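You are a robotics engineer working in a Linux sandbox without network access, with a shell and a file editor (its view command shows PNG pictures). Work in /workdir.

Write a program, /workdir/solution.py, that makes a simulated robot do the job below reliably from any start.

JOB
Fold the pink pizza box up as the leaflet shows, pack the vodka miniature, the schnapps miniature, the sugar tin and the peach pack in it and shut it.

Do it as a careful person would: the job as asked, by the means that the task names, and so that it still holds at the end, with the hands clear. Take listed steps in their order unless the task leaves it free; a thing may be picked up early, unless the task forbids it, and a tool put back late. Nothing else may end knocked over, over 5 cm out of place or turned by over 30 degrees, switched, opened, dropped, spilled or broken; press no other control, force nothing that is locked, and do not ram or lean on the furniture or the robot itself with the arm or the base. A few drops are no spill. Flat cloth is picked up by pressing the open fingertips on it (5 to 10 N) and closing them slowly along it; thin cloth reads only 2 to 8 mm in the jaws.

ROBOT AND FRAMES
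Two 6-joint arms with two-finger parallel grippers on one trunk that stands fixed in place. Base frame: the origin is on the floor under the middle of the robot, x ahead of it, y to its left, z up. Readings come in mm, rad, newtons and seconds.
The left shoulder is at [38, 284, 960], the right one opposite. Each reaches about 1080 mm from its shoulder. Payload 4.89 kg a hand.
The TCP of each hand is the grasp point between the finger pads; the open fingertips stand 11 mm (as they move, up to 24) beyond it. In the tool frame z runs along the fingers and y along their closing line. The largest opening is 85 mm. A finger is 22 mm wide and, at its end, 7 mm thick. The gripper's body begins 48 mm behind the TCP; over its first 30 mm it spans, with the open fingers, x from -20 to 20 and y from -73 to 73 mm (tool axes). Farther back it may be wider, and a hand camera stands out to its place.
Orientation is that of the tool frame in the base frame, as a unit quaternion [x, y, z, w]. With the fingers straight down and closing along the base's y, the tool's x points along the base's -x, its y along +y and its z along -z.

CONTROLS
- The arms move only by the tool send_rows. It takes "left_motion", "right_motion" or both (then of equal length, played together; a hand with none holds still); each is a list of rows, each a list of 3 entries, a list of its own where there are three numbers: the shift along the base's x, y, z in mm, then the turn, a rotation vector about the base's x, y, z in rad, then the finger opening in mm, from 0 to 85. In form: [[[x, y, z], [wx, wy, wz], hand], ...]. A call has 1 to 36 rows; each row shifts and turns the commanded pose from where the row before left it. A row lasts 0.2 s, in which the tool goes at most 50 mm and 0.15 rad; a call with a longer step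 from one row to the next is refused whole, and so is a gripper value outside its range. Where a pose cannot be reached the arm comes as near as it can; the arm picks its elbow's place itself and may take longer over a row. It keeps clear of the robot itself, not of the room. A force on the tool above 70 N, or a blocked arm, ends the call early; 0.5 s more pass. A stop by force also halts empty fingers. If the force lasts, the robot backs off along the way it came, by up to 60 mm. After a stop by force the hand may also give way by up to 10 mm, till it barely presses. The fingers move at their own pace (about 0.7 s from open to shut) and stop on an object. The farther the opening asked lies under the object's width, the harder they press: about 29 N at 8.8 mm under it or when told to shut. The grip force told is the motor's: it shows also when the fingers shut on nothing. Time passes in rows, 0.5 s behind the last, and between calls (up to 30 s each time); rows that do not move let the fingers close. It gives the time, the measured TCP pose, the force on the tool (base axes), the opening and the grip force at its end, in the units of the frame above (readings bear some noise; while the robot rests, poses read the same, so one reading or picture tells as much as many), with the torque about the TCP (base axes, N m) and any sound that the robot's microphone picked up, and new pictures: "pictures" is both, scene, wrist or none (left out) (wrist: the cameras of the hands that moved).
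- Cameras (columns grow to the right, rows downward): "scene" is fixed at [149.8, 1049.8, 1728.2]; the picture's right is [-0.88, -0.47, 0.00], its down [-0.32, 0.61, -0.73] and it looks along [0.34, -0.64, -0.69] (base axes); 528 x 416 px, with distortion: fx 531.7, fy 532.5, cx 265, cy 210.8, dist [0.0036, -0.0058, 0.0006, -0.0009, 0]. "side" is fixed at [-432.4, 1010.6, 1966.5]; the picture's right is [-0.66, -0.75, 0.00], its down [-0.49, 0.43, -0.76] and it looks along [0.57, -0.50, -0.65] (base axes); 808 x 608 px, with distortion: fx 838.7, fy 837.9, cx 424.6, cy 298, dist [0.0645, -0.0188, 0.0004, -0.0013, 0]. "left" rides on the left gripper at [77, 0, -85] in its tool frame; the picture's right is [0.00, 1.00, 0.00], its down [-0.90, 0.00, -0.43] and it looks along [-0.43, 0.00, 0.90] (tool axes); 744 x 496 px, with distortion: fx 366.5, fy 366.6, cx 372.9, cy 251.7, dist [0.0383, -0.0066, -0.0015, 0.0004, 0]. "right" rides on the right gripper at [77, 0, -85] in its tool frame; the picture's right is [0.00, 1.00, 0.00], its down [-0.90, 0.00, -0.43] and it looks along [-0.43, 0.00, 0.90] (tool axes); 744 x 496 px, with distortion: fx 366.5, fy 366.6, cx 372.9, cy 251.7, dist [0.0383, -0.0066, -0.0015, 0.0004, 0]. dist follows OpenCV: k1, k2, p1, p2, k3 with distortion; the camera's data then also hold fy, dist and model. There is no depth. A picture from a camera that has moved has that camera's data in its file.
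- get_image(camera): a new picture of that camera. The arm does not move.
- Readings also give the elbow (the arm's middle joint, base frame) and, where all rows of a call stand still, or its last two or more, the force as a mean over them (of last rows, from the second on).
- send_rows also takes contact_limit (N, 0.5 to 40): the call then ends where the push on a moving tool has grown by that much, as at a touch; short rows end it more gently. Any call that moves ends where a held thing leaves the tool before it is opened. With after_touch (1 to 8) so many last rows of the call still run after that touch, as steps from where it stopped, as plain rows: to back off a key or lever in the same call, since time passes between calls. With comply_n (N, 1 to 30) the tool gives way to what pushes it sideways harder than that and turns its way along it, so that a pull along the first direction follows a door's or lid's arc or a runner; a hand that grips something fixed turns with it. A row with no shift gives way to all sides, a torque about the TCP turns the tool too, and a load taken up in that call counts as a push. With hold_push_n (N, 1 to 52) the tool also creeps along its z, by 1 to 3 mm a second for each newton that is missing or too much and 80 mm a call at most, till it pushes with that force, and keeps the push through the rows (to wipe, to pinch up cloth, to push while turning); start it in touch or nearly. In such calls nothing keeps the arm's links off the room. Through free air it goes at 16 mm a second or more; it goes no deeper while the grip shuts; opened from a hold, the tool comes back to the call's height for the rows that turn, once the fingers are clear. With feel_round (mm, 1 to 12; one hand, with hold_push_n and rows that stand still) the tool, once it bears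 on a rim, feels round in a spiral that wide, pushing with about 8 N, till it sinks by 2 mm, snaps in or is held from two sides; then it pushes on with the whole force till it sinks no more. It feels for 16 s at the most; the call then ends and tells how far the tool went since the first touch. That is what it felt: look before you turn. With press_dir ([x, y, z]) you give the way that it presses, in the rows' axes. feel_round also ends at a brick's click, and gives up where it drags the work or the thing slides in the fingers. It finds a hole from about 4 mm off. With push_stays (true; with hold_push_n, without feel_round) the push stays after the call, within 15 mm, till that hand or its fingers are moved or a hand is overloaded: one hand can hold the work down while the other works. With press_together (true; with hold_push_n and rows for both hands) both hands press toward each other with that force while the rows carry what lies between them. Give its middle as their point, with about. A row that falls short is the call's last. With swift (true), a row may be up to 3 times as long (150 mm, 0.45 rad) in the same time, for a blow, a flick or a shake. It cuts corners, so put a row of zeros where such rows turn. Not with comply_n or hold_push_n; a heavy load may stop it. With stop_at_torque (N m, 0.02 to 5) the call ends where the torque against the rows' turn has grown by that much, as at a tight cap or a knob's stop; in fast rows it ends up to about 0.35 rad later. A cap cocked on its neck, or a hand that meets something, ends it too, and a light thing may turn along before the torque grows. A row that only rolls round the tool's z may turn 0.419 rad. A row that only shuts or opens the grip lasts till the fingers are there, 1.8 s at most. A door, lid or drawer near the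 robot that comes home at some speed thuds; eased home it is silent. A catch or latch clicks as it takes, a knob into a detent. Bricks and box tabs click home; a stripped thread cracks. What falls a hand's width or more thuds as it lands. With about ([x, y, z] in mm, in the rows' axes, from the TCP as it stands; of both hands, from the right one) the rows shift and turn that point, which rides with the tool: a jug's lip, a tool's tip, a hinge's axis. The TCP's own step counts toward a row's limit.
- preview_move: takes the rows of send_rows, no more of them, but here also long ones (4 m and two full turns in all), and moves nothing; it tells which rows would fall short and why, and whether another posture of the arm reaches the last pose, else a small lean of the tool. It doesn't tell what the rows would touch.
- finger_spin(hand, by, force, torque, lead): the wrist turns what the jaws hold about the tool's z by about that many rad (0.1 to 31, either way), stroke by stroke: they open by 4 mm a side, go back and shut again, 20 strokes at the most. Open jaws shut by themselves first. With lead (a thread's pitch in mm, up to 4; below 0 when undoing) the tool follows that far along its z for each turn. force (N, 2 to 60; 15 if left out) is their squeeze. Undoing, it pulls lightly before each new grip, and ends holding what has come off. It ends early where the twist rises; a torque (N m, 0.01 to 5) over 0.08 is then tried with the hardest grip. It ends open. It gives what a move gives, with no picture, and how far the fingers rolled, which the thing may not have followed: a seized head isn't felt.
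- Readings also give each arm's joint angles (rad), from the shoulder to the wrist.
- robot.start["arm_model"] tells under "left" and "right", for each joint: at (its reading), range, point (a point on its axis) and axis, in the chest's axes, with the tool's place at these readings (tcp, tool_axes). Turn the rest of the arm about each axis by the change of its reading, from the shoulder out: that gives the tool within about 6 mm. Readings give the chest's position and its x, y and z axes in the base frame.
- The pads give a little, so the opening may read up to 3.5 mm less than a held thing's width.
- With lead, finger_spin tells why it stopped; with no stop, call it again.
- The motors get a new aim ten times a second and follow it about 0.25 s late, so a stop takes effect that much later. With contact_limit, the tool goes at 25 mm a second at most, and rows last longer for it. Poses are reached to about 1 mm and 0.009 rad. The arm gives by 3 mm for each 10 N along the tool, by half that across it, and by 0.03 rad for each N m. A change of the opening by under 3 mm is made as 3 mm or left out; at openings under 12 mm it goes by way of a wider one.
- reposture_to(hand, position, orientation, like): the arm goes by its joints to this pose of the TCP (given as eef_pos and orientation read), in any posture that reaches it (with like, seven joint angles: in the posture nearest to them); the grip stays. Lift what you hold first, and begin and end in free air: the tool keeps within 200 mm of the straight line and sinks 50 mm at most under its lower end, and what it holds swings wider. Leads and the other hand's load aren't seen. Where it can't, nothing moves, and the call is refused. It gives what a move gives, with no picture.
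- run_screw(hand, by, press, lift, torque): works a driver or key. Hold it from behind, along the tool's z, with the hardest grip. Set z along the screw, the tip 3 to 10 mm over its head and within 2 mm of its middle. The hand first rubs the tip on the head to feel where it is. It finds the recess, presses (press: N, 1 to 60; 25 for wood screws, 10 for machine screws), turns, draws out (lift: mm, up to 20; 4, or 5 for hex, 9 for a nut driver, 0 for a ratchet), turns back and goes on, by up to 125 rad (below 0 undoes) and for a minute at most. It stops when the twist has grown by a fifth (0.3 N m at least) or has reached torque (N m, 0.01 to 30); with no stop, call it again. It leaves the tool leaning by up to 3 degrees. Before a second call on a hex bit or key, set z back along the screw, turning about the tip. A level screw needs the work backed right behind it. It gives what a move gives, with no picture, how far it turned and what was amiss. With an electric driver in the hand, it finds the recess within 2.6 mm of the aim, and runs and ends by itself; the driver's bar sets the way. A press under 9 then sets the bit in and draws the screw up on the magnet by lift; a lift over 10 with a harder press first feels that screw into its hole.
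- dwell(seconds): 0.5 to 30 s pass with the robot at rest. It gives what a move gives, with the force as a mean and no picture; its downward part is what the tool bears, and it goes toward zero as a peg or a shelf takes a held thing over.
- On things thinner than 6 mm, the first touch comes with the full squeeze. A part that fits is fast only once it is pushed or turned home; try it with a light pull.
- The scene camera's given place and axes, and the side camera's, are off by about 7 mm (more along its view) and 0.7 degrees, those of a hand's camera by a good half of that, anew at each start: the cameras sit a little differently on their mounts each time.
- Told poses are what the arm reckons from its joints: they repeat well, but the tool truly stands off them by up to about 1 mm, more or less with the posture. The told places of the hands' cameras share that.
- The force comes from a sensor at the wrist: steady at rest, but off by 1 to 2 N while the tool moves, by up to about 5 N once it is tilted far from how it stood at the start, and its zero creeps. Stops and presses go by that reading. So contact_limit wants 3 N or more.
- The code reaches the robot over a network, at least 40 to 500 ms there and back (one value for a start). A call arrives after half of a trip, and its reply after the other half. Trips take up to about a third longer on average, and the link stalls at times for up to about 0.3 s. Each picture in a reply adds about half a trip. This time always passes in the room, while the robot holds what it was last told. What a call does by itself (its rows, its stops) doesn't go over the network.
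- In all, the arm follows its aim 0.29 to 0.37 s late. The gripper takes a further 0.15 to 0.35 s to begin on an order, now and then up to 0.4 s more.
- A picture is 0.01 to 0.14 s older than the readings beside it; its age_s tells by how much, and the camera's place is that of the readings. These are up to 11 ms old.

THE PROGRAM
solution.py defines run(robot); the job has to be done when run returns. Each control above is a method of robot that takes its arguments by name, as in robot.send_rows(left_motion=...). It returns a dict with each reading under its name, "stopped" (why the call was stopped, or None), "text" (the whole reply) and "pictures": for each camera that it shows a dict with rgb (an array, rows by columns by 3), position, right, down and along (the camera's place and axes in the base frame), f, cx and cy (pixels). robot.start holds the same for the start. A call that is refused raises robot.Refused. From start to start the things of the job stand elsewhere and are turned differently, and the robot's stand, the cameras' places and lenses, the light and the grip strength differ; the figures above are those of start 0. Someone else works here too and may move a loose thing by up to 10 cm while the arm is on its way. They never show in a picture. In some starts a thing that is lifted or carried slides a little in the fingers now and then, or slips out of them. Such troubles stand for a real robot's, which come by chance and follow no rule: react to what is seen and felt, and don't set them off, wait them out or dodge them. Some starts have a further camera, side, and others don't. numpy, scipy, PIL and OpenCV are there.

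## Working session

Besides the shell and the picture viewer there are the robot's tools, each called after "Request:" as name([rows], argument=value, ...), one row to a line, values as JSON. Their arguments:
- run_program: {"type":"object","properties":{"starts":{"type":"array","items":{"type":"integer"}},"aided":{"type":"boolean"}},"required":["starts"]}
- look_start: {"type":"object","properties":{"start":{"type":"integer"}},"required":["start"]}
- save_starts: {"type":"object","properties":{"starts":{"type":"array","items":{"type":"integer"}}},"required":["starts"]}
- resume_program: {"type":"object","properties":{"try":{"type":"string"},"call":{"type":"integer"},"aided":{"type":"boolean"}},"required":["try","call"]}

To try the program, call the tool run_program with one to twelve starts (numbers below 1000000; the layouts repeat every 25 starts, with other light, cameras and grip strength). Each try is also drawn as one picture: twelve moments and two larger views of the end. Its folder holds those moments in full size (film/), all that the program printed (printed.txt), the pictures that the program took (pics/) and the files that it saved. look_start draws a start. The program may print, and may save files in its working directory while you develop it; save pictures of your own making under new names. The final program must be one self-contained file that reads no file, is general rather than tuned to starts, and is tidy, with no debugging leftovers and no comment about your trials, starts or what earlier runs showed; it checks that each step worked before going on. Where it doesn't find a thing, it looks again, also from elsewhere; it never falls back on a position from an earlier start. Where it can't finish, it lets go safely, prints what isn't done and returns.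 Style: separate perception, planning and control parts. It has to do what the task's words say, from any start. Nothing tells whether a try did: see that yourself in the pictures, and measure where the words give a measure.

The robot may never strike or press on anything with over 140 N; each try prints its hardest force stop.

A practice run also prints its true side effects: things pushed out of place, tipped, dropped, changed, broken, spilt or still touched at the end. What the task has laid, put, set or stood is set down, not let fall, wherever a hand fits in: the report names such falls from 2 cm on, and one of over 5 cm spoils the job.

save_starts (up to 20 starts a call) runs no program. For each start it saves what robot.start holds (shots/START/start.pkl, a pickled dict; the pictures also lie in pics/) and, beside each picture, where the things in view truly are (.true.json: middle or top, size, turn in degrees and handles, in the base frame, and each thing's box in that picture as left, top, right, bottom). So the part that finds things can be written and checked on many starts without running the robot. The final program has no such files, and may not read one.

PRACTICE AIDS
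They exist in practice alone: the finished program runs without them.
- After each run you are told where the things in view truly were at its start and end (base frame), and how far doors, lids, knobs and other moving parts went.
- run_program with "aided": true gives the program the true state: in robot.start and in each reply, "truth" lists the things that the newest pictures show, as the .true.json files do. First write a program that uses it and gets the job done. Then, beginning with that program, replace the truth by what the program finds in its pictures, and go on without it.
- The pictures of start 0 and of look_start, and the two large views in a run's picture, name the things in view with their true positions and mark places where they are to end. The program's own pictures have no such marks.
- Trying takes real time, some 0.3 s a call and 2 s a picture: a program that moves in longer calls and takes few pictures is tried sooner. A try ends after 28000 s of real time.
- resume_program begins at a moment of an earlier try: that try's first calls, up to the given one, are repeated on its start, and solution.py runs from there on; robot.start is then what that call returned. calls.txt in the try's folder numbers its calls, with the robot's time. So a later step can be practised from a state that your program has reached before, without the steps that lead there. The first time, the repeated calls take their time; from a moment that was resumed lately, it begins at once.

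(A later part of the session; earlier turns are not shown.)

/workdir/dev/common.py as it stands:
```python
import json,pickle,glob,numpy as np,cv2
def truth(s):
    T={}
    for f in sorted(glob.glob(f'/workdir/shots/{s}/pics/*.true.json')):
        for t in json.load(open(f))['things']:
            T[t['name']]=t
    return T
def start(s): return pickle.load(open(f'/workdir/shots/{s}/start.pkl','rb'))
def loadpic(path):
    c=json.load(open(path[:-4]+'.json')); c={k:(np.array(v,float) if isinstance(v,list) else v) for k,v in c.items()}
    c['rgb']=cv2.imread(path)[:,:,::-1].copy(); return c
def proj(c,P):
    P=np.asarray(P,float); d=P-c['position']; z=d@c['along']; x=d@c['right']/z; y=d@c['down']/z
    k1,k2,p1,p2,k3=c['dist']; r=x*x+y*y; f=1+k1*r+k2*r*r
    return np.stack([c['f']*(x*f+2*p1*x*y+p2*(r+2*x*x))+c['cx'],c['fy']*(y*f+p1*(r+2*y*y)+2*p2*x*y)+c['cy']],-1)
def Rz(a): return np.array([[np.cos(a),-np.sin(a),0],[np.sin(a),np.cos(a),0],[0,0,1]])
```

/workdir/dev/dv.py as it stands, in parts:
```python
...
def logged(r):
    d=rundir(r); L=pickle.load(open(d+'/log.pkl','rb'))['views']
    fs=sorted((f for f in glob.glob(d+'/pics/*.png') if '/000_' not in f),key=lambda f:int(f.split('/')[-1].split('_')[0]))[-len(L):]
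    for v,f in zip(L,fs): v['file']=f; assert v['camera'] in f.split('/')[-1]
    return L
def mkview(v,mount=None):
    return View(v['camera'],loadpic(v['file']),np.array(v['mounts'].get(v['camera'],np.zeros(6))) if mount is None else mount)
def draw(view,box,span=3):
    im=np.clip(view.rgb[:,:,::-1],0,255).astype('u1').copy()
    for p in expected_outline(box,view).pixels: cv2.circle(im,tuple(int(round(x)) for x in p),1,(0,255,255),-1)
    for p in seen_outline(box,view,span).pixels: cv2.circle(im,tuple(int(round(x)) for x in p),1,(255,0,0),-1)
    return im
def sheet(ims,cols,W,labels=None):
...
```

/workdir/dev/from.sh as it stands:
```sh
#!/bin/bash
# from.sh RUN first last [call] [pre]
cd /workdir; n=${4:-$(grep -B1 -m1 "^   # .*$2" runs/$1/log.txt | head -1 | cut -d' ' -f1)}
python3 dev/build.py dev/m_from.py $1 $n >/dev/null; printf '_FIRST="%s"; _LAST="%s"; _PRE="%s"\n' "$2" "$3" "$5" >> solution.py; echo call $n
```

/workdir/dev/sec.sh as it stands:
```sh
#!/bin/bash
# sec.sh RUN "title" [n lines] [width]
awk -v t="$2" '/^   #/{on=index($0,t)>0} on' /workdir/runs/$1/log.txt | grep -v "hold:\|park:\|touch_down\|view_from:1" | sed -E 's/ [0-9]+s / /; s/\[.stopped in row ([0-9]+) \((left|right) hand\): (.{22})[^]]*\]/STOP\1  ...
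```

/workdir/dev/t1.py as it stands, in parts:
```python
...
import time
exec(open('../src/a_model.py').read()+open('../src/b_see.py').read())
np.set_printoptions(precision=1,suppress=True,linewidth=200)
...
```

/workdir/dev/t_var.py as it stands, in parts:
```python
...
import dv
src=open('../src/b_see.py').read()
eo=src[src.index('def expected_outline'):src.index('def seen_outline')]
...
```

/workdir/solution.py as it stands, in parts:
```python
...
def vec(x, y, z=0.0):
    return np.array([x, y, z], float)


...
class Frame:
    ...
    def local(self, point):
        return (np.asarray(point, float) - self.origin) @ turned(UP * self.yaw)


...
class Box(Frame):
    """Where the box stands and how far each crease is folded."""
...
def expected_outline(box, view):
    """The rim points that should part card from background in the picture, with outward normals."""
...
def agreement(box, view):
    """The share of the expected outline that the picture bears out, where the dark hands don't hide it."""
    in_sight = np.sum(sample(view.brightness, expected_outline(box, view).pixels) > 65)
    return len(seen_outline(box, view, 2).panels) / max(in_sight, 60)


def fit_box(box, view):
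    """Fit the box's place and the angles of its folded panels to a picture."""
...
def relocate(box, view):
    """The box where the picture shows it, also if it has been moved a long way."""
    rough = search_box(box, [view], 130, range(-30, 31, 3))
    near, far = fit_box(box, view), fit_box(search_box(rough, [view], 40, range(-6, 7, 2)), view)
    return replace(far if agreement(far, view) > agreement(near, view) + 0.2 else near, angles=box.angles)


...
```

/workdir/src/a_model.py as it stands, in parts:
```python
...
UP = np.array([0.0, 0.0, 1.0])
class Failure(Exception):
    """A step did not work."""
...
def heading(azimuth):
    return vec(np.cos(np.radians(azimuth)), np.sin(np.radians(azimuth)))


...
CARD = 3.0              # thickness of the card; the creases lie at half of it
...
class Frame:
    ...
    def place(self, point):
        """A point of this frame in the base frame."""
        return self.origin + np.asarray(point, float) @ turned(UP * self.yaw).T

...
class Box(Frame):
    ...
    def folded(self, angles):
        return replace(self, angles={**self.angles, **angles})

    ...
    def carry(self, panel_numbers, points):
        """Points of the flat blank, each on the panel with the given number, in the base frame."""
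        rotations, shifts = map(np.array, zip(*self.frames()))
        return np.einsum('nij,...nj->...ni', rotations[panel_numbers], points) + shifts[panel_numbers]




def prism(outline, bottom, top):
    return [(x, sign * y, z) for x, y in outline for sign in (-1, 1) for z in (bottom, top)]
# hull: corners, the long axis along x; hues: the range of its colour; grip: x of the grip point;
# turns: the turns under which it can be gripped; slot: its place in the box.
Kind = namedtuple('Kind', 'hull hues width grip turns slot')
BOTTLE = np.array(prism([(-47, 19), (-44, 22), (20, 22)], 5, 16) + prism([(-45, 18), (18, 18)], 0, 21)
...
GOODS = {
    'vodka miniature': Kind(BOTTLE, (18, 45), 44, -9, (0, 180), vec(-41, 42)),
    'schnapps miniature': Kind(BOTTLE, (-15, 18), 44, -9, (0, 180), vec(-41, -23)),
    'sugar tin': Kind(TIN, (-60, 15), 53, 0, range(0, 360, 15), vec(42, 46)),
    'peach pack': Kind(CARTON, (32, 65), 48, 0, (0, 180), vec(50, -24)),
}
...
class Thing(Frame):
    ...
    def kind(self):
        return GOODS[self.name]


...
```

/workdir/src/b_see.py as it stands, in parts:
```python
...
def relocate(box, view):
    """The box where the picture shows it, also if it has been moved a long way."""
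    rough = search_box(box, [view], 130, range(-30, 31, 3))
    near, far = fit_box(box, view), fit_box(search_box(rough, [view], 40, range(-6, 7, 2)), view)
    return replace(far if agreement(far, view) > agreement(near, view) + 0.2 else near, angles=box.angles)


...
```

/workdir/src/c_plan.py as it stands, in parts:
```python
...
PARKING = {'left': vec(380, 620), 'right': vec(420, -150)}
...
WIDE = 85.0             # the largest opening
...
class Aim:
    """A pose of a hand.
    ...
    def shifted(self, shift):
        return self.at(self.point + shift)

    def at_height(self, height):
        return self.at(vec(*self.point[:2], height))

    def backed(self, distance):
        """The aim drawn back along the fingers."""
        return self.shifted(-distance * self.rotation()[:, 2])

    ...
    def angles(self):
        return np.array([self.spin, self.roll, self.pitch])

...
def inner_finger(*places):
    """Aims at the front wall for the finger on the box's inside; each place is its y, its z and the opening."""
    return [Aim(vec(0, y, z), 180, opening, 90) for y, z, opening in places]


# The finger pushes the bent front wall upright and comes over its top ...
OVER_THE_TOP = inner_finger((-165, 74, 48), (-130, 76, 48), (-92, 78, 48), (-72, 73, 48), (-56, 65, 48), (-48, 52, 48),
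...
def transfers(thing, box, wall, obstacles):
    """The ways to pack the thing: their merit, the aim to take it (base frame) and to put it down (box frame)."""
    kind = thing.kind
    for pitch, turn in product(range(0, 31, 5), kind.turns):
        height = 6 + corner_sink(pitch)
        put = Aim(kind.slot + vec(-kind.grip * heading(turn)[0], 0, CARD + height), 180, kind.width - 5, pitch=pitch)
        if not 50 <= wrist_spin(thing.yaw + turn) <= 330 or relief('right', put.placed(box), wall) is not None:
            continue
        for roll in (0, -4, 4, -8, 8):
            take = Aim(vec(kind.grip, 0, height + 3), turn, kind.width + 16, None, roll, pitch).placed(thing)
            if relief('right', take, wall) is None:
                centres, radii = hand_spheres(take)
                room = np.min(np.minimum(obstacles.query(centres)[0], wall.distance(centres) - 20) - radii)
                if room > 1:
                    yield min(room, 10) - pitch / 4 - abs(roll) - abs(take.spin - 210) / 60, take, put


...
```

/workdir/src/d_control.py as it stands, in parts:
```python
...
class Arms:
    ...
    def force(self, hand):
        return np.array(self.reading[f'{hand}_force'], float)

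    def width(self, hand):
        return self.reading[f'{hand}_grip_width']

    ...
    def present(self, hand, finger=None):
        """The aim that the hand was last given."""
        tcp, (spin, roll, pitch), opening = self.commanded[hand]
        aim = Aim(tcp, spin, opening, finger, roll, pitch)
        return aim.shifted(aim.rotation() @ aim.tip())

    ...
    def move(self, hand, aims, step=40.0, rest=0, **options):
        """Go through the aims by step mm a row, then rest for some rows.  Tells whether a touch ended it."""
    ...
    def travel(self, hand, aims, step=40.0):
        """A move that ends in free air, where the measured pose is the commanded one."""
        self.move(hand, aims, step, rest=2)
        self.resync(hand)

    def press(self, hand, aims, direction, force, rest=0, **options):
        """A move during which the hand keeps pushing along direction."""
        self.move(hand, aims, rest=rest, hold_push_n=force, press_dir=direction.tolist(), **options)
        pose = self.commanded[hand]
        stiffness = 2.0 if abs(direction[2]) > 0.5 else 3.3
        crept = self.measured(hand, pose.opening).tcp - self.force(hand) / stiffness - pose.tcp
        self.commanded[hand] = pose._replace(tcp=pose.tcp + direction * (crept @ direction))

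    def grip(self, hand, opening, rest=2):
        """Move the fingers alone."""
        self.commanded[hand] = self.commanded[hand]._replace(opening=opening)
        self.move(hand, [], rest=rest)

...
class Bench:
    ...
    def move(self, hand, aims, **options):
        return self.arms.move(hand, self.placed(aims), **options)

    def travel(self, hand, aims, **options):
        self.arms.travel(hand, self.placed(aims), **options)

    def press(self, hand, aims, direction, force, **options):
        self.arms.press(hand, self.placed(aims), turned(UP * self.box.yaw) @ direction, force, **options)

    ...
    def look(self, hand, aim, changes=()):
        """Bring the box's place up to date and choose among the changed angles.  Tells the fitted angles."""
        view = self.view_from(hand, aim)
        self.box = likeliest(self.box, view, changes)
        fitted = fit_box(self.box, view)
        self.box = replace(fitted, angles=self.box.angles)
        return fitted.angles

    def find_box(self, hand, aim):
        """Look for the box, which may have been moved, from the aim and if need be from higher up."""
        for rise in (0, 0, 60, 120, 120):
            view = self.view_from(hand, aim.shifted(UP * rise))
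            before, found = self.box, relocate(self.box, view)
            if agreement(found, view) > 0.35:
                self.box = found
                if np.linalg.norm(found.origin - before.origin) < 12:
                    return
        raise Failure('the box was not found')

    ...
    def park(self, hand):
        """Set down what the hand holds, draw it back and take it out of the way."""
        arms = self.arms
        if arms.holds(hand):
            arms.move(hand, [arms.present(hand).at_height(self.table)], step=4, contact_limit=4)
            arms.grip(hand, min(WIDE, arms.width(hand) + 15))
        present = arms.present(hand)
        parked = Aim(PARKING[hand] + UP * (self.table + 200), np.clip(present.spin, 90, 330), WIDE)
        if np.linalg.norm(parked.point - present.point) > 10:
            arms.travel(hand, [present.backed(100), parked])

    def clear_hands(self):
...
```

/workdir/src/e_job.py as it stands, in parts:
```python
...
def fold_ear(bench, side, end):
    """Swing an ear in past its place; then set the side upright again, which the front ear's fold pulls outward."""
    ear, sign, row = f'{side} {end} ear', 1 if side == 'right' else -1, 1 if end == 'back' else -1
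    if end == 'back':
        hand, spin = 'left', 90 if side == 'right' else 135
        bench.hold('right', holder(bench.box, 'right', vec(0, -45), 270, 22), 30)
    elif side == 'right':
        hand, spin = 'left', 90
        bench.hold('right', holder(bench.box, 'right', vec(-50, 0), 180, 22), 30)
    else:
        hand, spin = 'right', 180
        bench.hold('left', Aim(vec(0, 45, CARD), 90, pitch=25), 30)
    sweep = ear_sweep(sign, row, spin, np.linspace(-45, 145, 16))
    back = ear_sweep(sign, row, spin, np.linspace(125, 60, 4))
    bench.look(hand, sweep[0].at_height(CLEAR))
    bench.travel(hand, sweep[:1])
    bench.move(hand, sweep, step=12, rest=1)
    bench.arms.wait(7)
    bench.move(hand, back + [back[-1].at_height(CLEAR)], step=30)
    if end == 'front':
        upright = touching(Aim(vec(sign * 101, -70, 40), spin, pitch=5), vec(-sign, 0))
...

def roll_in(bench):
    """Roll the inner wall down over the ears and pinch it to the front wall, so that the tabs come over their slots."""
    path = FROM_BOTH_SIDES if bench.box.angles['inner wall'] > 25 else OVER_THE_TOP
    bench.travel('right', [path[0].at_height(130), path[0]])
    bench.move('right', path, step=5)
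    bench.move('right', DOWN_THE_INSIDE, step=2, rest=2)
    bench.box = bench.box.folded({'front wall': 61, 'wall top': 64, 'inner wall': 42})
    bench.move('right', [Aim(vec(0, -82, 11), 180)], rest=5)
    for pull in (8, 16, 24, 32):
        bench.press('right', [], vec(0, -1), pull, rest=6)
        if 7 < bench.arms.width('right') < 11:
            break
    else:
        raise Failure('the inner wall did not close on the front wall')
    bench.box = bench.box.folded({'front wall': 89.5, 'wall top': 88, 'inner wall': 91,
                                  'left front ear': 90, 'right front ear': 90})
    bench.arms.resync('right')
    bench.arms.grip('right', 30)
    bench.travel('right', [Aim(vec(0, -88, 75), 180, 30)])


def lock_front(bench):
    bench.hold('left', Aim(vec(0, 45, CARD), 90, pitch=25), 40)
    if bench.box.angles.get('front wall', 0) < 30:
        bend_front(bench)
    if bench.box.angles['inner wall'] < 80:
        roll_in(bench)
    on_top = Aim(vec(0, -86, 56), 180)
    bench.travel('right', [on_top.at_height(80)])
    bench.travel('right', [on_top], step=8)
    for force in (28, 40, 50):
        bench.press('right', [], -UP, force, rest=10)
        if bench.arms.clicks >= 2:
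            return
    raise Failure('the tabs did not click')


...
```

```bash
cd /workdir && grep -n -A14 "^def tucking_path" runs/035_start12/solution.py; cat > dev/t_find.py <<'E'
from dv import *
# t_find.py RUN... : every find_box view: agreement and error, with model angles and with true angles
ims=[];lab=[]
for r in sys.argv[1:]:
  for v in logged(r):
    if not v['tag'][1:] or not v['tag'][1].startswith('find_box') or not v['true']: continue
    w=mkview(v); b=Box(np.array(v['origin']),v['yaw'],v['angles']); t=v['true']; f=relocate(b,w)
    tb=Box(vec(*t[0][:2],b.origin[2]),t[1],{**b.angles,**t[2]})
    ag=agreement(f,w); g=fit_box(f,w)
    print(r[-7:],v['n'],v['tag'][-1],f"ag{ag:.2f} fitted-ag{agreement(g,w):.2f} true-ag{agreement(tb,w):.2f} n{len(expected_outline(f,w).panels)} err{f.local(t[0])[:2]}{t[1]-f.yaw:+.1f}")
    if ag<0.5: ims.append(draw(w,f)); lab.append(f"{r[-7:]} {v['n']} {ag:.2f}")
if ims: sheet(ims[:12],4,460,lab)
E
python3 dev/t_find.py 036_start12 035_start6 035_start13
```

```text
679:def tucking_path():
680-    """One finger pushes the front wall upright and rolls the inner wall down inside it."""
681-    def finger(y, z, opening):
682-        return Aim(vec(0, y, z), 180, opening, 90)
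683-
684-    over = [finger(y, z, 48) for y, z in ((-165, 74), (-130, 76), (-92, 78), (-72, 73), (-56, 65), (-48, 52))]
685-    down = [(-48.3, 44), (-49.7, 37.8), (-52.2, 31.8), (-55, 27.4), (-58.2, 23.4), (-62, 19), (-67, 17), (-72, 17), (-77, 18)]
686-    return over, [finger(y, z, y + 93) for y, z in down]
687-
688-
689-def lookouts(box, wall):
690-    """Aims, in the base frame, from which the right hand sees the table between the box and the wall."""
691-    inland = np.cross(wall.normal, UP)
692-    foot = box.origin - wall.distance(box.origin) * wall.normal
693-    return [Aim(foot + depth * inland + distance * wall.normal + UP * 250, wrist_spin(azimuth_of(-inland)), WIDE, pitch=15)
start12 110 lock_front:1 ag0.59 fitted-ag0.95 true-ag0.39 n157 err[0.3 0.3]-0.1
start12 142 lock_front:1 ag0.10 fitted-ag0.92 true-ag0.53 n180 err[0.4 0.9]+0.2
start12 144 lock_front:1 ag0.05 fitted-ag0.91 true-ag0.56 n178 err[0.1 1.1]+0.1
start12 146 lock_front:1 ag0.05 fitted-ag1.00 true-ag0.60 n216 err[ 0.5 -4.6]+0.1
start12 148 lock_front:1 ag0.61 fitted-ag0.99 true-ag0.46 n236 err[  0.3 -15.5]+0.2
start12 150 lock_front:1 ag0.62 fitted-ag0.99 true-ag0.61 n242 err[  0.5 -15.3]+0.1
start12 167 make_room:5 ag0.43 fitted-ag0.83 true-ag0.80 n216 err[ 1.4 -1.4]+0.2
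start12 174 fold_ear:5 ag0.82 fitted-ag0.95 true-ag0.62 n198 err[ 1.8 -2.1]+0.4
start12 189 fold_ear:5 ag0.91 fitted-ag0.92 true-ag0.58 n174 err[ 1.2 -1.5]-0.0
start12 204 fold_wing:2 ag0.88 fitted-ag0.89 true-ag0.70 n120 err[ 0.7 -1.7]+0.3
start12 225 fold_wing:2 ag0.82 fitted-ag0.98 true-ag0.92 n286 err[-0.5  0.2]-0.1
start12 246 fold_flap:2 ag0.43 fitted-ag0.85 true-ag0.51 n104 err[ 0.8 -2.6]+0.2
start12 266 raise_back_wall:3 ag0.20 fitted-ag0.99 true-ag0.65 n137 err[ 0.4 -0.5]+0.1
start12 268 raise_back_wall:3 ag0.20 fitted-ag0.99 true-ag0.59 n130 err[-0.  -0.5]+0.1
start12 270 raise_back_wall:3 ag0.21 fitted-ag0.94 true-ag0.63 n154 err[ 0.1 -2.3]+0.1
start12 272 raise_back_wall:3 ag0.39 fitted-ag0.99 true-ag0.77 n261 err[-5.4 -1.9]+0.6
start12 291 raise_back_wall:3 ag0.19 fitted-ag1.01 true-ag0.44 n136 err[0.  0.2]+0.0
start12 293 raise_back_wall:3 ag0.47 fitted-ag1.00 true-ag0.52 n134 err[ 1.7 -0.2]-0.0
start12 320 pack:12 ag0.57 fitted-ag0.70 true-ag0.38 n85 err[-0.8  3.3]-0.6
start12 335 pack:12 ag0.27 fitted-ag0.27 true-ag0.25 n65 err[ 2.6 -9.3]+1.1
start12 337 pack:12 ag0.32 fitted-ag0.37 true-ag0.28 n74 err[ 2.1 -9.7]+0.9
start12 339 pack:12 ag0.40 fitted-ag0.81 true-ag0.67 n233 err[ 0.1 -3.6]-0.1
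start12 354 pack:12 ag0.26 fitted-ag0.77 true-ag0.24 n86 err[ 0.1 -1.5]+0.3
start12 356 pack:12 ag0.36 fitted-ag0.77 true-ag0.28 n86 err[-0.5 -1.6]+0.3
start12 371 pack:12 ag0.19 fitted-ag0.75 true-ag0.40 n82 err[3.9 1.8]+0.2
start12 373 pack:12 ag0.20 fitted-ag0.72 true-ag0.55 n83 err[3.1 1.6]+0.2
start12 375 pack:12 ag0.40 fitted-ag0.79 true-ag0.60 n100 err[2.8 1.2]+0.1
start12 384 shut_lid:2 ag0.73 fitted-ag1.02 true-ag0.96 n354 err[-0.5 -2. ]+0.0
start12 388 shut_lid:4 ag0.96 fitted-ag1.18 true-ag0.68 n366 err[-4.  -1.3]+0.2
start12 406 shut_lid:2 ag0.79 fitted-ag0.94 true-ag0.82 n339 err[ 0.9 -1.8]+0.0
start12 410 shut_lid:4 ag0.81 fitted-ag1.16 true-ag0.37 n376 err[-3.7 -1.4]+0.2
start12 428 shut_lid:2 ag0.76 fitted-ag0.92 true-ag0.96 n342 err[-0.1 -2. ]+0.1
start12 432 shut_lid:4 ag0.80 fitted-ag1.22 true-ag0.52 n377 err[-4.2 -1.3]+0.1
start12 450 shut_lid:2 ag0.82 fitted-ag0.97 true-ag0.91 n341 err[ 0.1 -1.4]+0.3
start12 454 shut_lid:4 ag0.80 fitted-ag1.19 true-ag0.55 n381 err[-3.5 -1.2]+0.4
_start6 32 fold_side:2 ag0.95 fitted-ag0.95 true-ag0.85 n167 err[ 0.4 -2.2]-0.3
_start6 53 fold_side:2 ag0.85 fitted-ag0.95 true-ag0.93 n150 err[ 0.9 -1. ]-0.1
_start6 74 fold_ear:8 ag0.75 fitted-ag0.94 true-ag0.94 n168 err[ 0.9 -1. ]-0.2
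_start6 92 fold_ear:11 ag0.48 fitted-ag0.92 true-ag0.67 n175 err[ 0.5 -0.6]-0.1
_start6 110 lock_front:2 ag0.42 fitted-ag0.84 true-ag0.69 n157 err[ 0.9 -1.5]+0.0
_start6 152 make_room:5 ag0.72 fitted-ag0.91 true-ag0.79 n183 err[ 0.2 -1. ]-0.3
_start6 159 fold_ear:5 ag0.71 fitted-ag0.95 true-ag0.58 n199 err[ 0.2 -0.8]-0.1
_start6 174 fold_ear:5 ag0.64 fitted-ag0.92 true-ag0.68 n173 err[-0.3 -1. ]-0.2
_start6 189 fold_wing:2 ag0.88 fitted-ag0.92 true-ag0.85 n124 err[-0.5 -0.6]-0.1
_start6 210 fold_wing:2 ag0.66 fitted-ag0.78 true-ag0.60 n291 err[-0.8 -1.9]-0.1
_start6 231 fold_flap:2 ag0.50 fitted-ag0.72 true-ag0.55 n144 err[-0.2 -1.3]-0.1
_start6 251 raise_back_wall:3 ag0.61 fitted-ag0.86 true-ag0.57 n133 err[ 2.8 -0.2]+0.4
_start6 278 pack:12 ag0.60 fitted-ag0.77 true-ag0.60 n67 err[-0.3 -2.1]-0.1
_start6 301 pack:12 ag0.20 fitted-ag0.17 true-ag0.13 n60 err[-3.2 -4.7]-0.7
_start6 303 pack:12 ag0.27 fitted-ag0.22 true-ag0.07 n53 err[-3.7  0.1]-0.5
_start6 305 pack:12 ag0.36 fitted-ag0.50 true-ag0.42 n232 err[-3.5 -2.5]-0.2
_start6 320 pack:12 ag0.25 fitted-ag0.67 true-ag0.54 n77 err[ 1.5 -0.9]-0.0
_start6 322 pack:12 ag0.31 fitted-ag0.65 true-ag0.32 n78 err[ 0.3 -1.7]-0.0
_start6 324 pack:12 ag0.46 fitted-ag0.86 true-ag0.53 n115 err[-0.5 -1. ]-0.1
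start13 32 fold_side:2 ag0.95 fitted-ag0.95 true-ag0.95 n155 err[ 0.2 -0.4]-0.1
start13 53 fold_side:2 ag0.90 fitted-ag1.02 true-ag0.83 n152 err[ 0.3 -0.1]-0.0
start13 74 fold_ear:8 ag0.73 fitted-ag1.15 true-ag0.85 n166 err[0.9 0.2]+0.0
start13 92 fold_ear:11 ag0.62 fitted-ag0.93 true-ag0.50 n166 err[0.1 0.3]+0.0
start13 110 lock_front:2 ag0.61 fitted-ag0.92 true-ag0.44 n150 err[ 0.5 -0.4]-0.2
start13 151 fold_ear:5 ag0.60 fitted-ag0.86 true-ag0.64 n198 err[-0.  -0.2]+0.1
start13 166 fold_ear:5 ag0.58 fitted-ag0.87 true-ag0.59 n178 err[-0.2 -0.1]-0.1
start13 181 fold_wing:2 ag0.92 fitted-ag0.91 true-ag0.92 n125 err[ 0.2 -0.5]+0.2
start13 202 fold_wing:2 ag0.76 fitted-ag0.90 true-ag0.71 n281 err[-1.2 -1.5]-0.3
start13 223 fold_flap:2 ag0.61 fitted-ag0.78 true-ag0.56 n109 err[ 0.6 -0.2]+0.2
start13 243 raise_back_wall:3 ag0.49 fitted-ag0.98 true-ag0.48 n146 err[-0.1  1.6]-0.1
start13 277 pack:12 ag0.68 fitted-ag0.65 true-ag0.35 n87 err[0.6 0.8]+0.2
start13 292 pack:12 ag0.27 fitted-ag0.57 true-ag0.08 n96 err[-0.8 -0.7]-0.1
start13 294 pack:12 ag0.47 fitted-ag0.80 true-ag0.17 n91 err[  2.1 -16. ]+1.1
start13 296 pack:12 ag0.44 fitted-ag0.66 true-ag0.51 n222 err[ 0.9 -3.2]+0.4
start13 298 pack:12 ag0.50 fitted-ag0.86 true-ag0.48 n255 err[ 1.9 -1.3]+0.1
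```

```bash
cd /workdir && cp -r src dev/src_036 && python3 - <<'E'
import re
def sub(f,a,b):
    s=open('src/'+f).read(); assert s.count(a)==1,(f,a,s.count(a)); open('src/'+f,'w').write(s.replace(a,b))
sub('a_model.py','''shifts[panel_numbers]




def prism''','''shifts[panel_numbers]


def prism''')
sub('a_model.py','''slot: its place in the box.
Kind = namedtuple('Kind', 'hull hues width grip turns slot')''','''slot: its place in the box; spin: the hand's there.
Kind = namedtuple('Kind', 'hull hues width grip turns slot spin')''')
sub('a_model.py','vec(-41, 42))','vec(-41, 40), 180)')
sub('a_model.py','vec(-41, -23))','vec(-41, -24), 180)')
sub('a_model.py','vec(42, 46))','vec(44, 45), 205)')
sub('a_model.py','vec(50, -24))','vec(50, -25), 180)')
sub('c_plan.py','''        put = Aim(kind.slot + vec(-kind.grip * heading(turn)[0], 0, CARD + height), 180, kind.width - 5, pitch=pitch)
''','''        point = kind.slot + vec(-kind.grip * heading(turn)[0], 0, CARD + height)
        put = Aim(point, kind.spin, kind.width - 5, pitch=pitch)
''')
sub('b_see.py','''    return replace(far if agreement(far, view) > agreement(near, view) + 0.2 else near, angles=box.angles)''','''    return far if agreement(far, view) > agreement(near, view) + 0.2 else near''')
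sub('d_control.py','''            if agreement(found, view) > 0.35:
                self.box = found
''','''            if agreement(found, view) > 0.55:
                self.box = replace(found, angles=before.angles)
''')
sub('d_control.py','''        present = arms.present(hand)
        parked = Aim(PARKING[hand] + UP * (self.table + 200), np.clip(present.spin, 90, 330), WIDE)
        if np.linalg.norm(parked.point - present.point) > 10:
            arms.travel(hand, [present.backed(100), parked])
''','''        unloaded = arms.present(hand).shifted(UP * max(arms.force(hand)[2], 0) / 2)
        parked = Aim(PARKING[hand] + UP * (self.table + 200), np.clip(unloaded.spin, 90, 330), WIDE)
        if np.linalg.norm(parked.point - unloaded.point) > 10:
            arms.travel(hand, [unloaded, unloaded.backed(100), parked])
''')
s=open('src/c_plan.py').read()
a=s.index('# The finger pushes the bent front wall upright'); b=s.index('def lookouts')
s=s[:a]+'''# The finger pushes the bent front wall upright, comes over its top and rolls the inner wall down.
OVER_THE_TOP = inner_finger((-165, 77, 48), (-130, 79, 48), (-92, 81, 48), (-71, 76, 48), (-55, 67, 48), (-48, 52, 48))
DOWN_THE_INSIDE = inner_finger((-48, 44, 45), (-49.3, 37.7, 44), (-51.7, 31.5, 41), (-54.5, 27, 38), (-57.7, 23, 35),
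                               (-62, 18.5, 31), (-67, 16, 26), (-72, 16, 21), (-77, 17, 16))
# If the inner wall has been down before and has sprung back, the jaws close on the two walls.
FROM_BOTH_SIDES = inner_finger((-48, 28, 85), (-8, 28, 85), *((y, 17, y + 93) for y in range(-11, -78, -3)))


'''+s[b:]
open('src/c_plan.py','w').write(s)
s=open('src/e_job.py').read()
a=s.index('def roll_in'); b=s.index('def lock_front')
s=s[:a]+'''def roll_in(bench):
    """Roll the inner wall down over the ears and pinch it to the front wall, so that the tabs come over their slots."""
    sprung = {'front wall': 61, 'wall top': 64, 'inner wall': 42, 'left front ear': 86, 'right front ear': 86}
    closed = {'front wall': 89.5, 'wall top': 88, 'inner wall': 91, 'left front ear': 90, 'right front ear': 90}
    paths = [(FROM_BOTH_SIDES, 5)] if bench.box.angles['inner wall'] > 25 else [(OVER_THE_TOP, 6), (DOWN_THE_INSIDE, 2)]
    first = paths[0][0][0]
    bench.travel('right', [first.at_height(130), first])
    for path, step in paths:
        bench.move('right', path, step=step, rest=2)
    bench.box = bench.box.folded(closed)
    bench.move('right', [Aim(vec(0, -85, 19), 180)], rest=4)
    for pull in (8, 16, 24, 32):        # weak jaws need the arm's help to drag the tabs over the floor
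        bench.press('right', [], vec(0, -0.9, 0.436), pull, rest=6)
        if bench.arms.width('right') < 11:
            break
    bench.press('right', [], vec(0, -0.9, 0.436), 2, rest=6)
    bench.arms.grip('right', 30)
    bench.travel('right', [Aim(vec(0, -88, 75), 180, 30)])
    if bench.look('right', Aim(vec(0, -110, 130), 180, 30), [sprung])['front wall'] < 80:
        raise Failure('the inner wall sprang back')


'''+s[b:]
open('src/e_job.py','w').write(s)
sub('e_job.py','''np.linspace(-45, 145, 16))''','''np.linspace(-45, 145 if end == 'front' else 157, 16))''')
sub('e_job.py','''    """Swing an ear in past its place; then set the side upright again, which the front ear's fold pulls outward."""''','''    """Swing an ear in past its place.

    A back ear has to stay square, or the back wall jams under it.  A front ear's fold
    pulls the side outward, which is then set upright again.
    """''')
E
dev/from.sh 035_start12 lock raise
```

```text
call 108
```

Request:
resume_program(try="035_start12", call=108, aided=true)

```text
start 12: the program ran to its end; ended at 755 s after 175 calls; force stops 0; side effects: none; picture: runs/037_start12/film.png
truly, at the start (base frame, mm): pink pizza box middle [634.0, 282.0, 741.0], turned 14.0 degrees; vodka miniature middle [716.0, -164.0, 750.0], turned -75.0 degrees; pink pizza box inside top [633.0, 284.0, 743.0], turned 14.0 degrees; schnapps miniature middle [796.0, 44.0, 750.0], turned -30.0 degrees; sugar tin middle [883.0, 133.0, 750.0], turned 177.0 degrees; peach pack middle [936.0, -112.0, 750.0], turned -157.0 degrees; pink pizza box back wall middle [605.0, 395.0, 741.0], turned to -0.0 degrees (shut 90.0, open 0.0); pink pizza box left side middle [512.0, 251.0, 741.0], turned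 to 0.0 degrees (shut 90.0, open 0.0); pink pizza box left back ear middle [483.0, 363.0, 741.0], turned to 0.0 degrees (shut 90.0, open 0.0); pink pizza box front wall middle [663.0, 169.0, 741.0], turned to -0.0 degrees (shut 90.0, open 0.0); pink pizza box right side middle [756.0, 313.0, 741.0], turned to 0.0 degrees (shut 90.0, open 0.0); pink pizza box inner wall middle [676.0, 116.0, 741.0], turned to 0.0 degrees (shut 90.0, open 0.0); pink pizza box right back ear middle [727.0, 425.0, 741.0], turned to 0.0 degrees (shut 90.0, open 0.0); pink pizza box left front ear middle [541.0, 137.0, 741.0], turned to -0.0 degrees (shut 90.0, open 0.0); pink pizza box lid middle [577.0, 502.0, 741.0], turned to 0.0 degrees (shut 90.0, open 0.0); pink pizza box wall top middle [670.0, 142.0, 741.0], turned to -0.0 degrees (shut 90.0, open 0.0)
truly, at the end (base frame, mm): pink pizza box middle [652.0, 184.0, 741.0], turned 13.0 degrees; vodka miniature middle [716.0, -164.0, 750.0], turned -75.0 degrees; pink pizza box inside top [651.0, 186.0, 743.0], turned 13.0 degrees; schnapps miniature middle [796.0, 44.0, 750.0], turned -30.0 degrees; sugar tin middle [883.0, 133.0, 750.0], turned 177.0 degrees; peach pack middle [936.0, -112.0, 750.0], turned -157.0 degrees; pink pizza box lid flap middle [595.0, 439.0, 898.0], turned to 66.8 degrees (shut 90.0, open 0.0); pink pizza box left lid wing middle [517.0, 349.0, 840.0], turned to 92.9 degrees (shut 90.0, open 0.0); pink pizza box left front ear middle [600.0, 82.0, 766.0], turned to 89.6 degrees (shut 90.0, open 0.0); pink pizza box lid middle [608.0, 379.0, 823.0], turned to 7.4 degrees (shut 90.0, open 0.0); pink pizza box left side middle [553.0, 162.0, 766.0], turned to 90.0 degrees (shut 90.0, open 0.0); pink pizza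 box wall top middle [671.0, 98.0, 790.0], turned to 92.3 degrees (shut 90.0, open 0.0); pink pizza box front wall middle [671.0, 95.0, 766.0], turned to 89.4 degrees (shut 90.0, open 0.0); pink pizza box inner wall middle [670.0, 102.0, 766.0], turned to 86.9 degrees (shut 90.0, open 0.0); pink pizza box right lid wing middle [704.0, 391.0, 840.0], turned to 94.3 degrees (shut 90.0, open 0.0); pink pizza box left back ear middle [561.0, 253.0, 766.0], turned to 92.4 degrees (shut 90.0, open 0.0)
truly, parts that move: pink pizza box back wall turns from 90 (shut) to 0 (open) degrees: -0 at the start, -0.1 to 32.7 on the way, 32.3 at the end; pink pizza box left side turns from 90 (shut) to 0 (open) degrees: 0 at the start, 0 to 90.5 on the way, 90 at the end; pink pizza box left back ear turns from 90 (shut) to 0 (open) degrees: 0 at the start, -12.8 to 156.1 on the way, 92.4 at the end; pink pizza box front wall turns from 90 (shut) to 0 (open) degrees: -0 at the start, -0 to 90.7 on the way, 89.4 at the end; pink pizza box right side turns from 90 (shut) to 0 (open) degrees: 0 at the start, 0 to 90.5 on the way, 90.1 at the end; pink pizza box inner wall turns from 90 (shut) to 0 (open) degrees: 0 at the start, 0 to 110.2 on the way, 86.9 at the end; pink pizza box right back ear turns from 90 (shut) to 0 (open) degrees: 0 at the start, -13 to 154.5 on the way, 91.2 at the end; pink pizza box left front ear turns from 90 (shut) to 0 (open) degrees: -0 at the start, -0 to 97 on the way, 89.6 at the end
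Trying to raise the back wall: the lid did not come up.
calls 283 cpu 5
```

```bash
cd /workdir && dev/sec.sh 037_start12 "lock" 80 200 | tail -n +11; dev/sec.sh 037_start12 "make room" 80 200;  dev/sec.sh 037_start12 "raise" 60 200; grep park: runs/037_start12/log.txt | sed 's/.*err/err/' | tr '\n' ' '
```

```text
125 bend_front:7<lock_front:3 R[-0.1 -129.8 69.9] p0 g20.3 F[-0.2 -0.1 -0.4] err[0.7 0.5]-0.1 LFE=84 RFE=84 FW=44 WT=43 IW=2
127 view_from:2<look:2 PIC right err[0.7 0.5]-0.1
128 roll_in:6<lock_front:5 R[-0.6 -189.3 77.5] p-0 g48.4 F[-0.2 -0.6 -0.4] err[0.6 0.2]-0.1
129 roll_in:8<lock_front:5 R[-0. -70.3 53.3] p0 g50.0 F[-0.2 -1.7 2.3] err[0.6 0.2]-0.1 LFE=97 RFE=97 FW=91 WT=77 IW=9
130 roll_in:8<lock_front:5 R[0.4 -82.3 20.4] p0 g21.2/11 F[-0.2 0.9 6.6] err[0.6 0.2]-0.1 LS=90 RS=90 LFE=90 RFE=90 FW=90 WT=97 IW=61
131 roll_in:10<lock_front:5 R[0.6 -83.1 20.3] p1 g20.3/21 F[2. -0.8 3.4] err[0.6 0.2]-0.1 FW=89 WT=96 IW=63
132 press:2<press:1 R[0.3 -83.7 20.5] p1 g20.0/20 F[5.1 8.6 -0.4] err[0.4 0.]-0.1 WT=94 IW=66
133 press:2<press:1 R[-1. -85.1 20.6] p0 g19.3/18 F[1.2 13.1 -1. ] err[-0.2 -1.5]-0.4 WT=90 IW=72
134 press:2<press:1 R[-1.7 -91.5 22.5] p0 g9.5/18 F[3.4 18.4 -2.3] err[-0.8 -3.2]-0.5 FW=90 WT=70 IW=110
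135 press:2<press:1 R[-1.6 -91.4 22.4] p0 g9.5/17 F[-2.7 1.5 -1.1] err[-0.6 -3.2]-0.7 IW=110
136 grip:3<roll_in:16 R[-0.5 -93.4 23.8] p0 g30.4 F[-0.5 -0.5 -1.5] err[-0.6 -3.2]-0.7 WT=76 IW=102
137 roll_in:17<lock_front:5 R[-0.1 -88.9 75.7] p0 g30.4 F[-0.5 -1.1 -1.2] err[-0.6 -3.1]-0.7 IW=102
139 view_from:2<look:2 PIC right err[-0.5 -2.7]-0.8
140 lock_front:7 R[-0.1 -86.2 80.8] p-0 g0.0 F[-0.7 -0.7 -0.5] err[-0.3 -0.5]-0.1
141 lock_front:8 R[0.5 -86. 55.6] p0 g0.0 F[-0.7 -0.1 -0.6] err[-0.3 -0.5]-0.1
142 press:2<press:1 R[0.4 -84. 50.9] p0 g0.0 F[-6.9 -1.2 27.7] ['heard: click, click'] err[-0.3 -0.5]-0.1 WT=94 IW=85
   # make room for the lid cpu 1
146 view_from:2<find_box:3 PIC right err[-0.6 0.]+0.2
147 make_room:6 R[-0.2 -88.2 28.5] p0 g36.7 F[-0.2 -0.3 -0.4] err[1.5 -0.2]+0.3
148 grip:3<make_room:7 R[-0.3 -88. 27.1] p0 g9.5/23 F[-0.5 -0.3 -0.4] err[1.5 -0.]+0.3 IW=87
149 make_room:10 R[0.8 -182.5 27.9] p0 g9.5/23 F[-0.3 -0.4 -0.7] err[2.3 -94.2]+0.1
150 grip:3<make_room:11 R[0.9 -182.4 29.4] p0 g36.7 F[-0.3 -0.3 -0.6] err[2.3 -94.2]+0.1 WT=92
   # raise the back wall cpu 4
247 view_from:2<find_box:3 PIC right err[-0.8 -3.5]+0.2
252 view_from:2<look:2 PIC left err[0.3 -0.7]-0.2
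253 raise_back_wall:7 L[0.1 319.9 22.2] p-0 g56.0 F[0.2 -1. 0.4] err[0.6 -1.1]+0.1
254 grip:3<raise_back_wall:8 L[0. 316.8 18.1] p-0 g3.2/18 F[1.9 -6.6 0.4] err[0.6 -1.1]+0.1 FL=78
255 raise_back_wall:9 L[0.6 289.4 110.8] p0 g3.2/18 F[2. 1.9 1.7] err[0.6 -1.1]+0.1 LID=5 FL=75
256 grip:3<raise_back_wall:10 L[-0.6 288.9 113.4] p0 g50.4 F[-0.1 -0.3 1.2] err[0.6 -1.1]+0.1 LID=1 FL=66
257 raise_back_wall:11 L[-0.5 278.3 158.3] p0 g50.4 F[0.1 -0. -0.2] err[0.6 -1.1]+0.1
258 raise_back_wall:12 L[45.6 264.9 70.6] p1 g85.1 F[1.4 3.7 1.1] err[0.6 -1.1]+0.1 FL=111
259 raise_back_wall:13 L[44.5 213.9 150. ] p-0 g85.1 F[0.4 -1.7 -0.4] err[0.6 -1.1]+0.1 LID=-0 FL=67
263 view_from:2<look:2 PIC right err[0.4 -1.4]+0.0
266 view_from:2<find_box:3 PIC right err[1.9 0.6]+0.1
271 view_from:2<look:2 PIC left err[1.4 1.9]-0.1
272 raise_back_wall:7 L[-1. 319.7 22.1] p0 g56.3 F[0.3 -0.9 0.5] err[0.9 -3.9]-0.1 LID=-1
273 grip:3<raise_back_wall:8 L[-0.9 314.4 17.4] p0 g3.2/18 F[-0.1 -13.6 0.2] err[0.8 0.3]-0.1 FL=75
274 raise_back_wall:9 L[0.9 286.7 110. ] p0 g3.2/18 F[0.9 -8.1 -3.6] err[0.8 0.]-0.1 LID=3 FL=70
275 grip:3<raise_back_wall:10 L[1.1 285.7 114.1] p0 g50.0 F[-0.1 -0.9 0.4] err[0.8 0.]-0.1 LID=1 FL=67
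276 raise_back_wall:11 L[0.2 277.8 158.5] p-0 g50.0 F[-0.1 -0.3 0.2] err[0.8 0.]-0.1
277 raise_back_wall:12 L[45.2 263.2 71.2] p0 g84.8 F[0.6 -1.2 0.2] err[0.8 0.]-0.1
278 raise_back_wall:13 L[44.7 216.4 149.2] p-0 g84.8 F[0.3 -1.6 -0.3] err[0.8 0.]-0.1 LID=8
282 view_from:2<look:2 PIC right err[0.4 -1.]-0.4
err[-0.3 -0.5 0.3]-0.1 err[-0.7 0. 0.3]+0.1 err[2.3 0.9 0.3]+0.2 err[-0.4 -1.3 0.3]-0.2 err[-2. -1.9 0.3]-0.1 err[1. -1. 0.3]+0.2 err[-0.2 -2.2 0.3]-0.1 err[-10.7 -5.1 0.3]-1.8 err[-12.5 -7.8 0.3]-1.4 err[2.4 -1.4 0.3]+0.1 err[2.2 -1.1 0.3]+0.3 err[0.6 -2.1 0.3]+0.1 err[-0.8 -3.5 0.3]+0.1 err[0.9 -1.2 0.3]+0.2 BW=9 err[0.6 -1.6 0.3]-0.1 err[2.1 0.5 0.3]+0.0 err[0.9 0.1 0.3]-0.2 BW=33 err[0.4 -1.2 0.3]-0.5 err[2.1 1. 0.3]+0.0 
```

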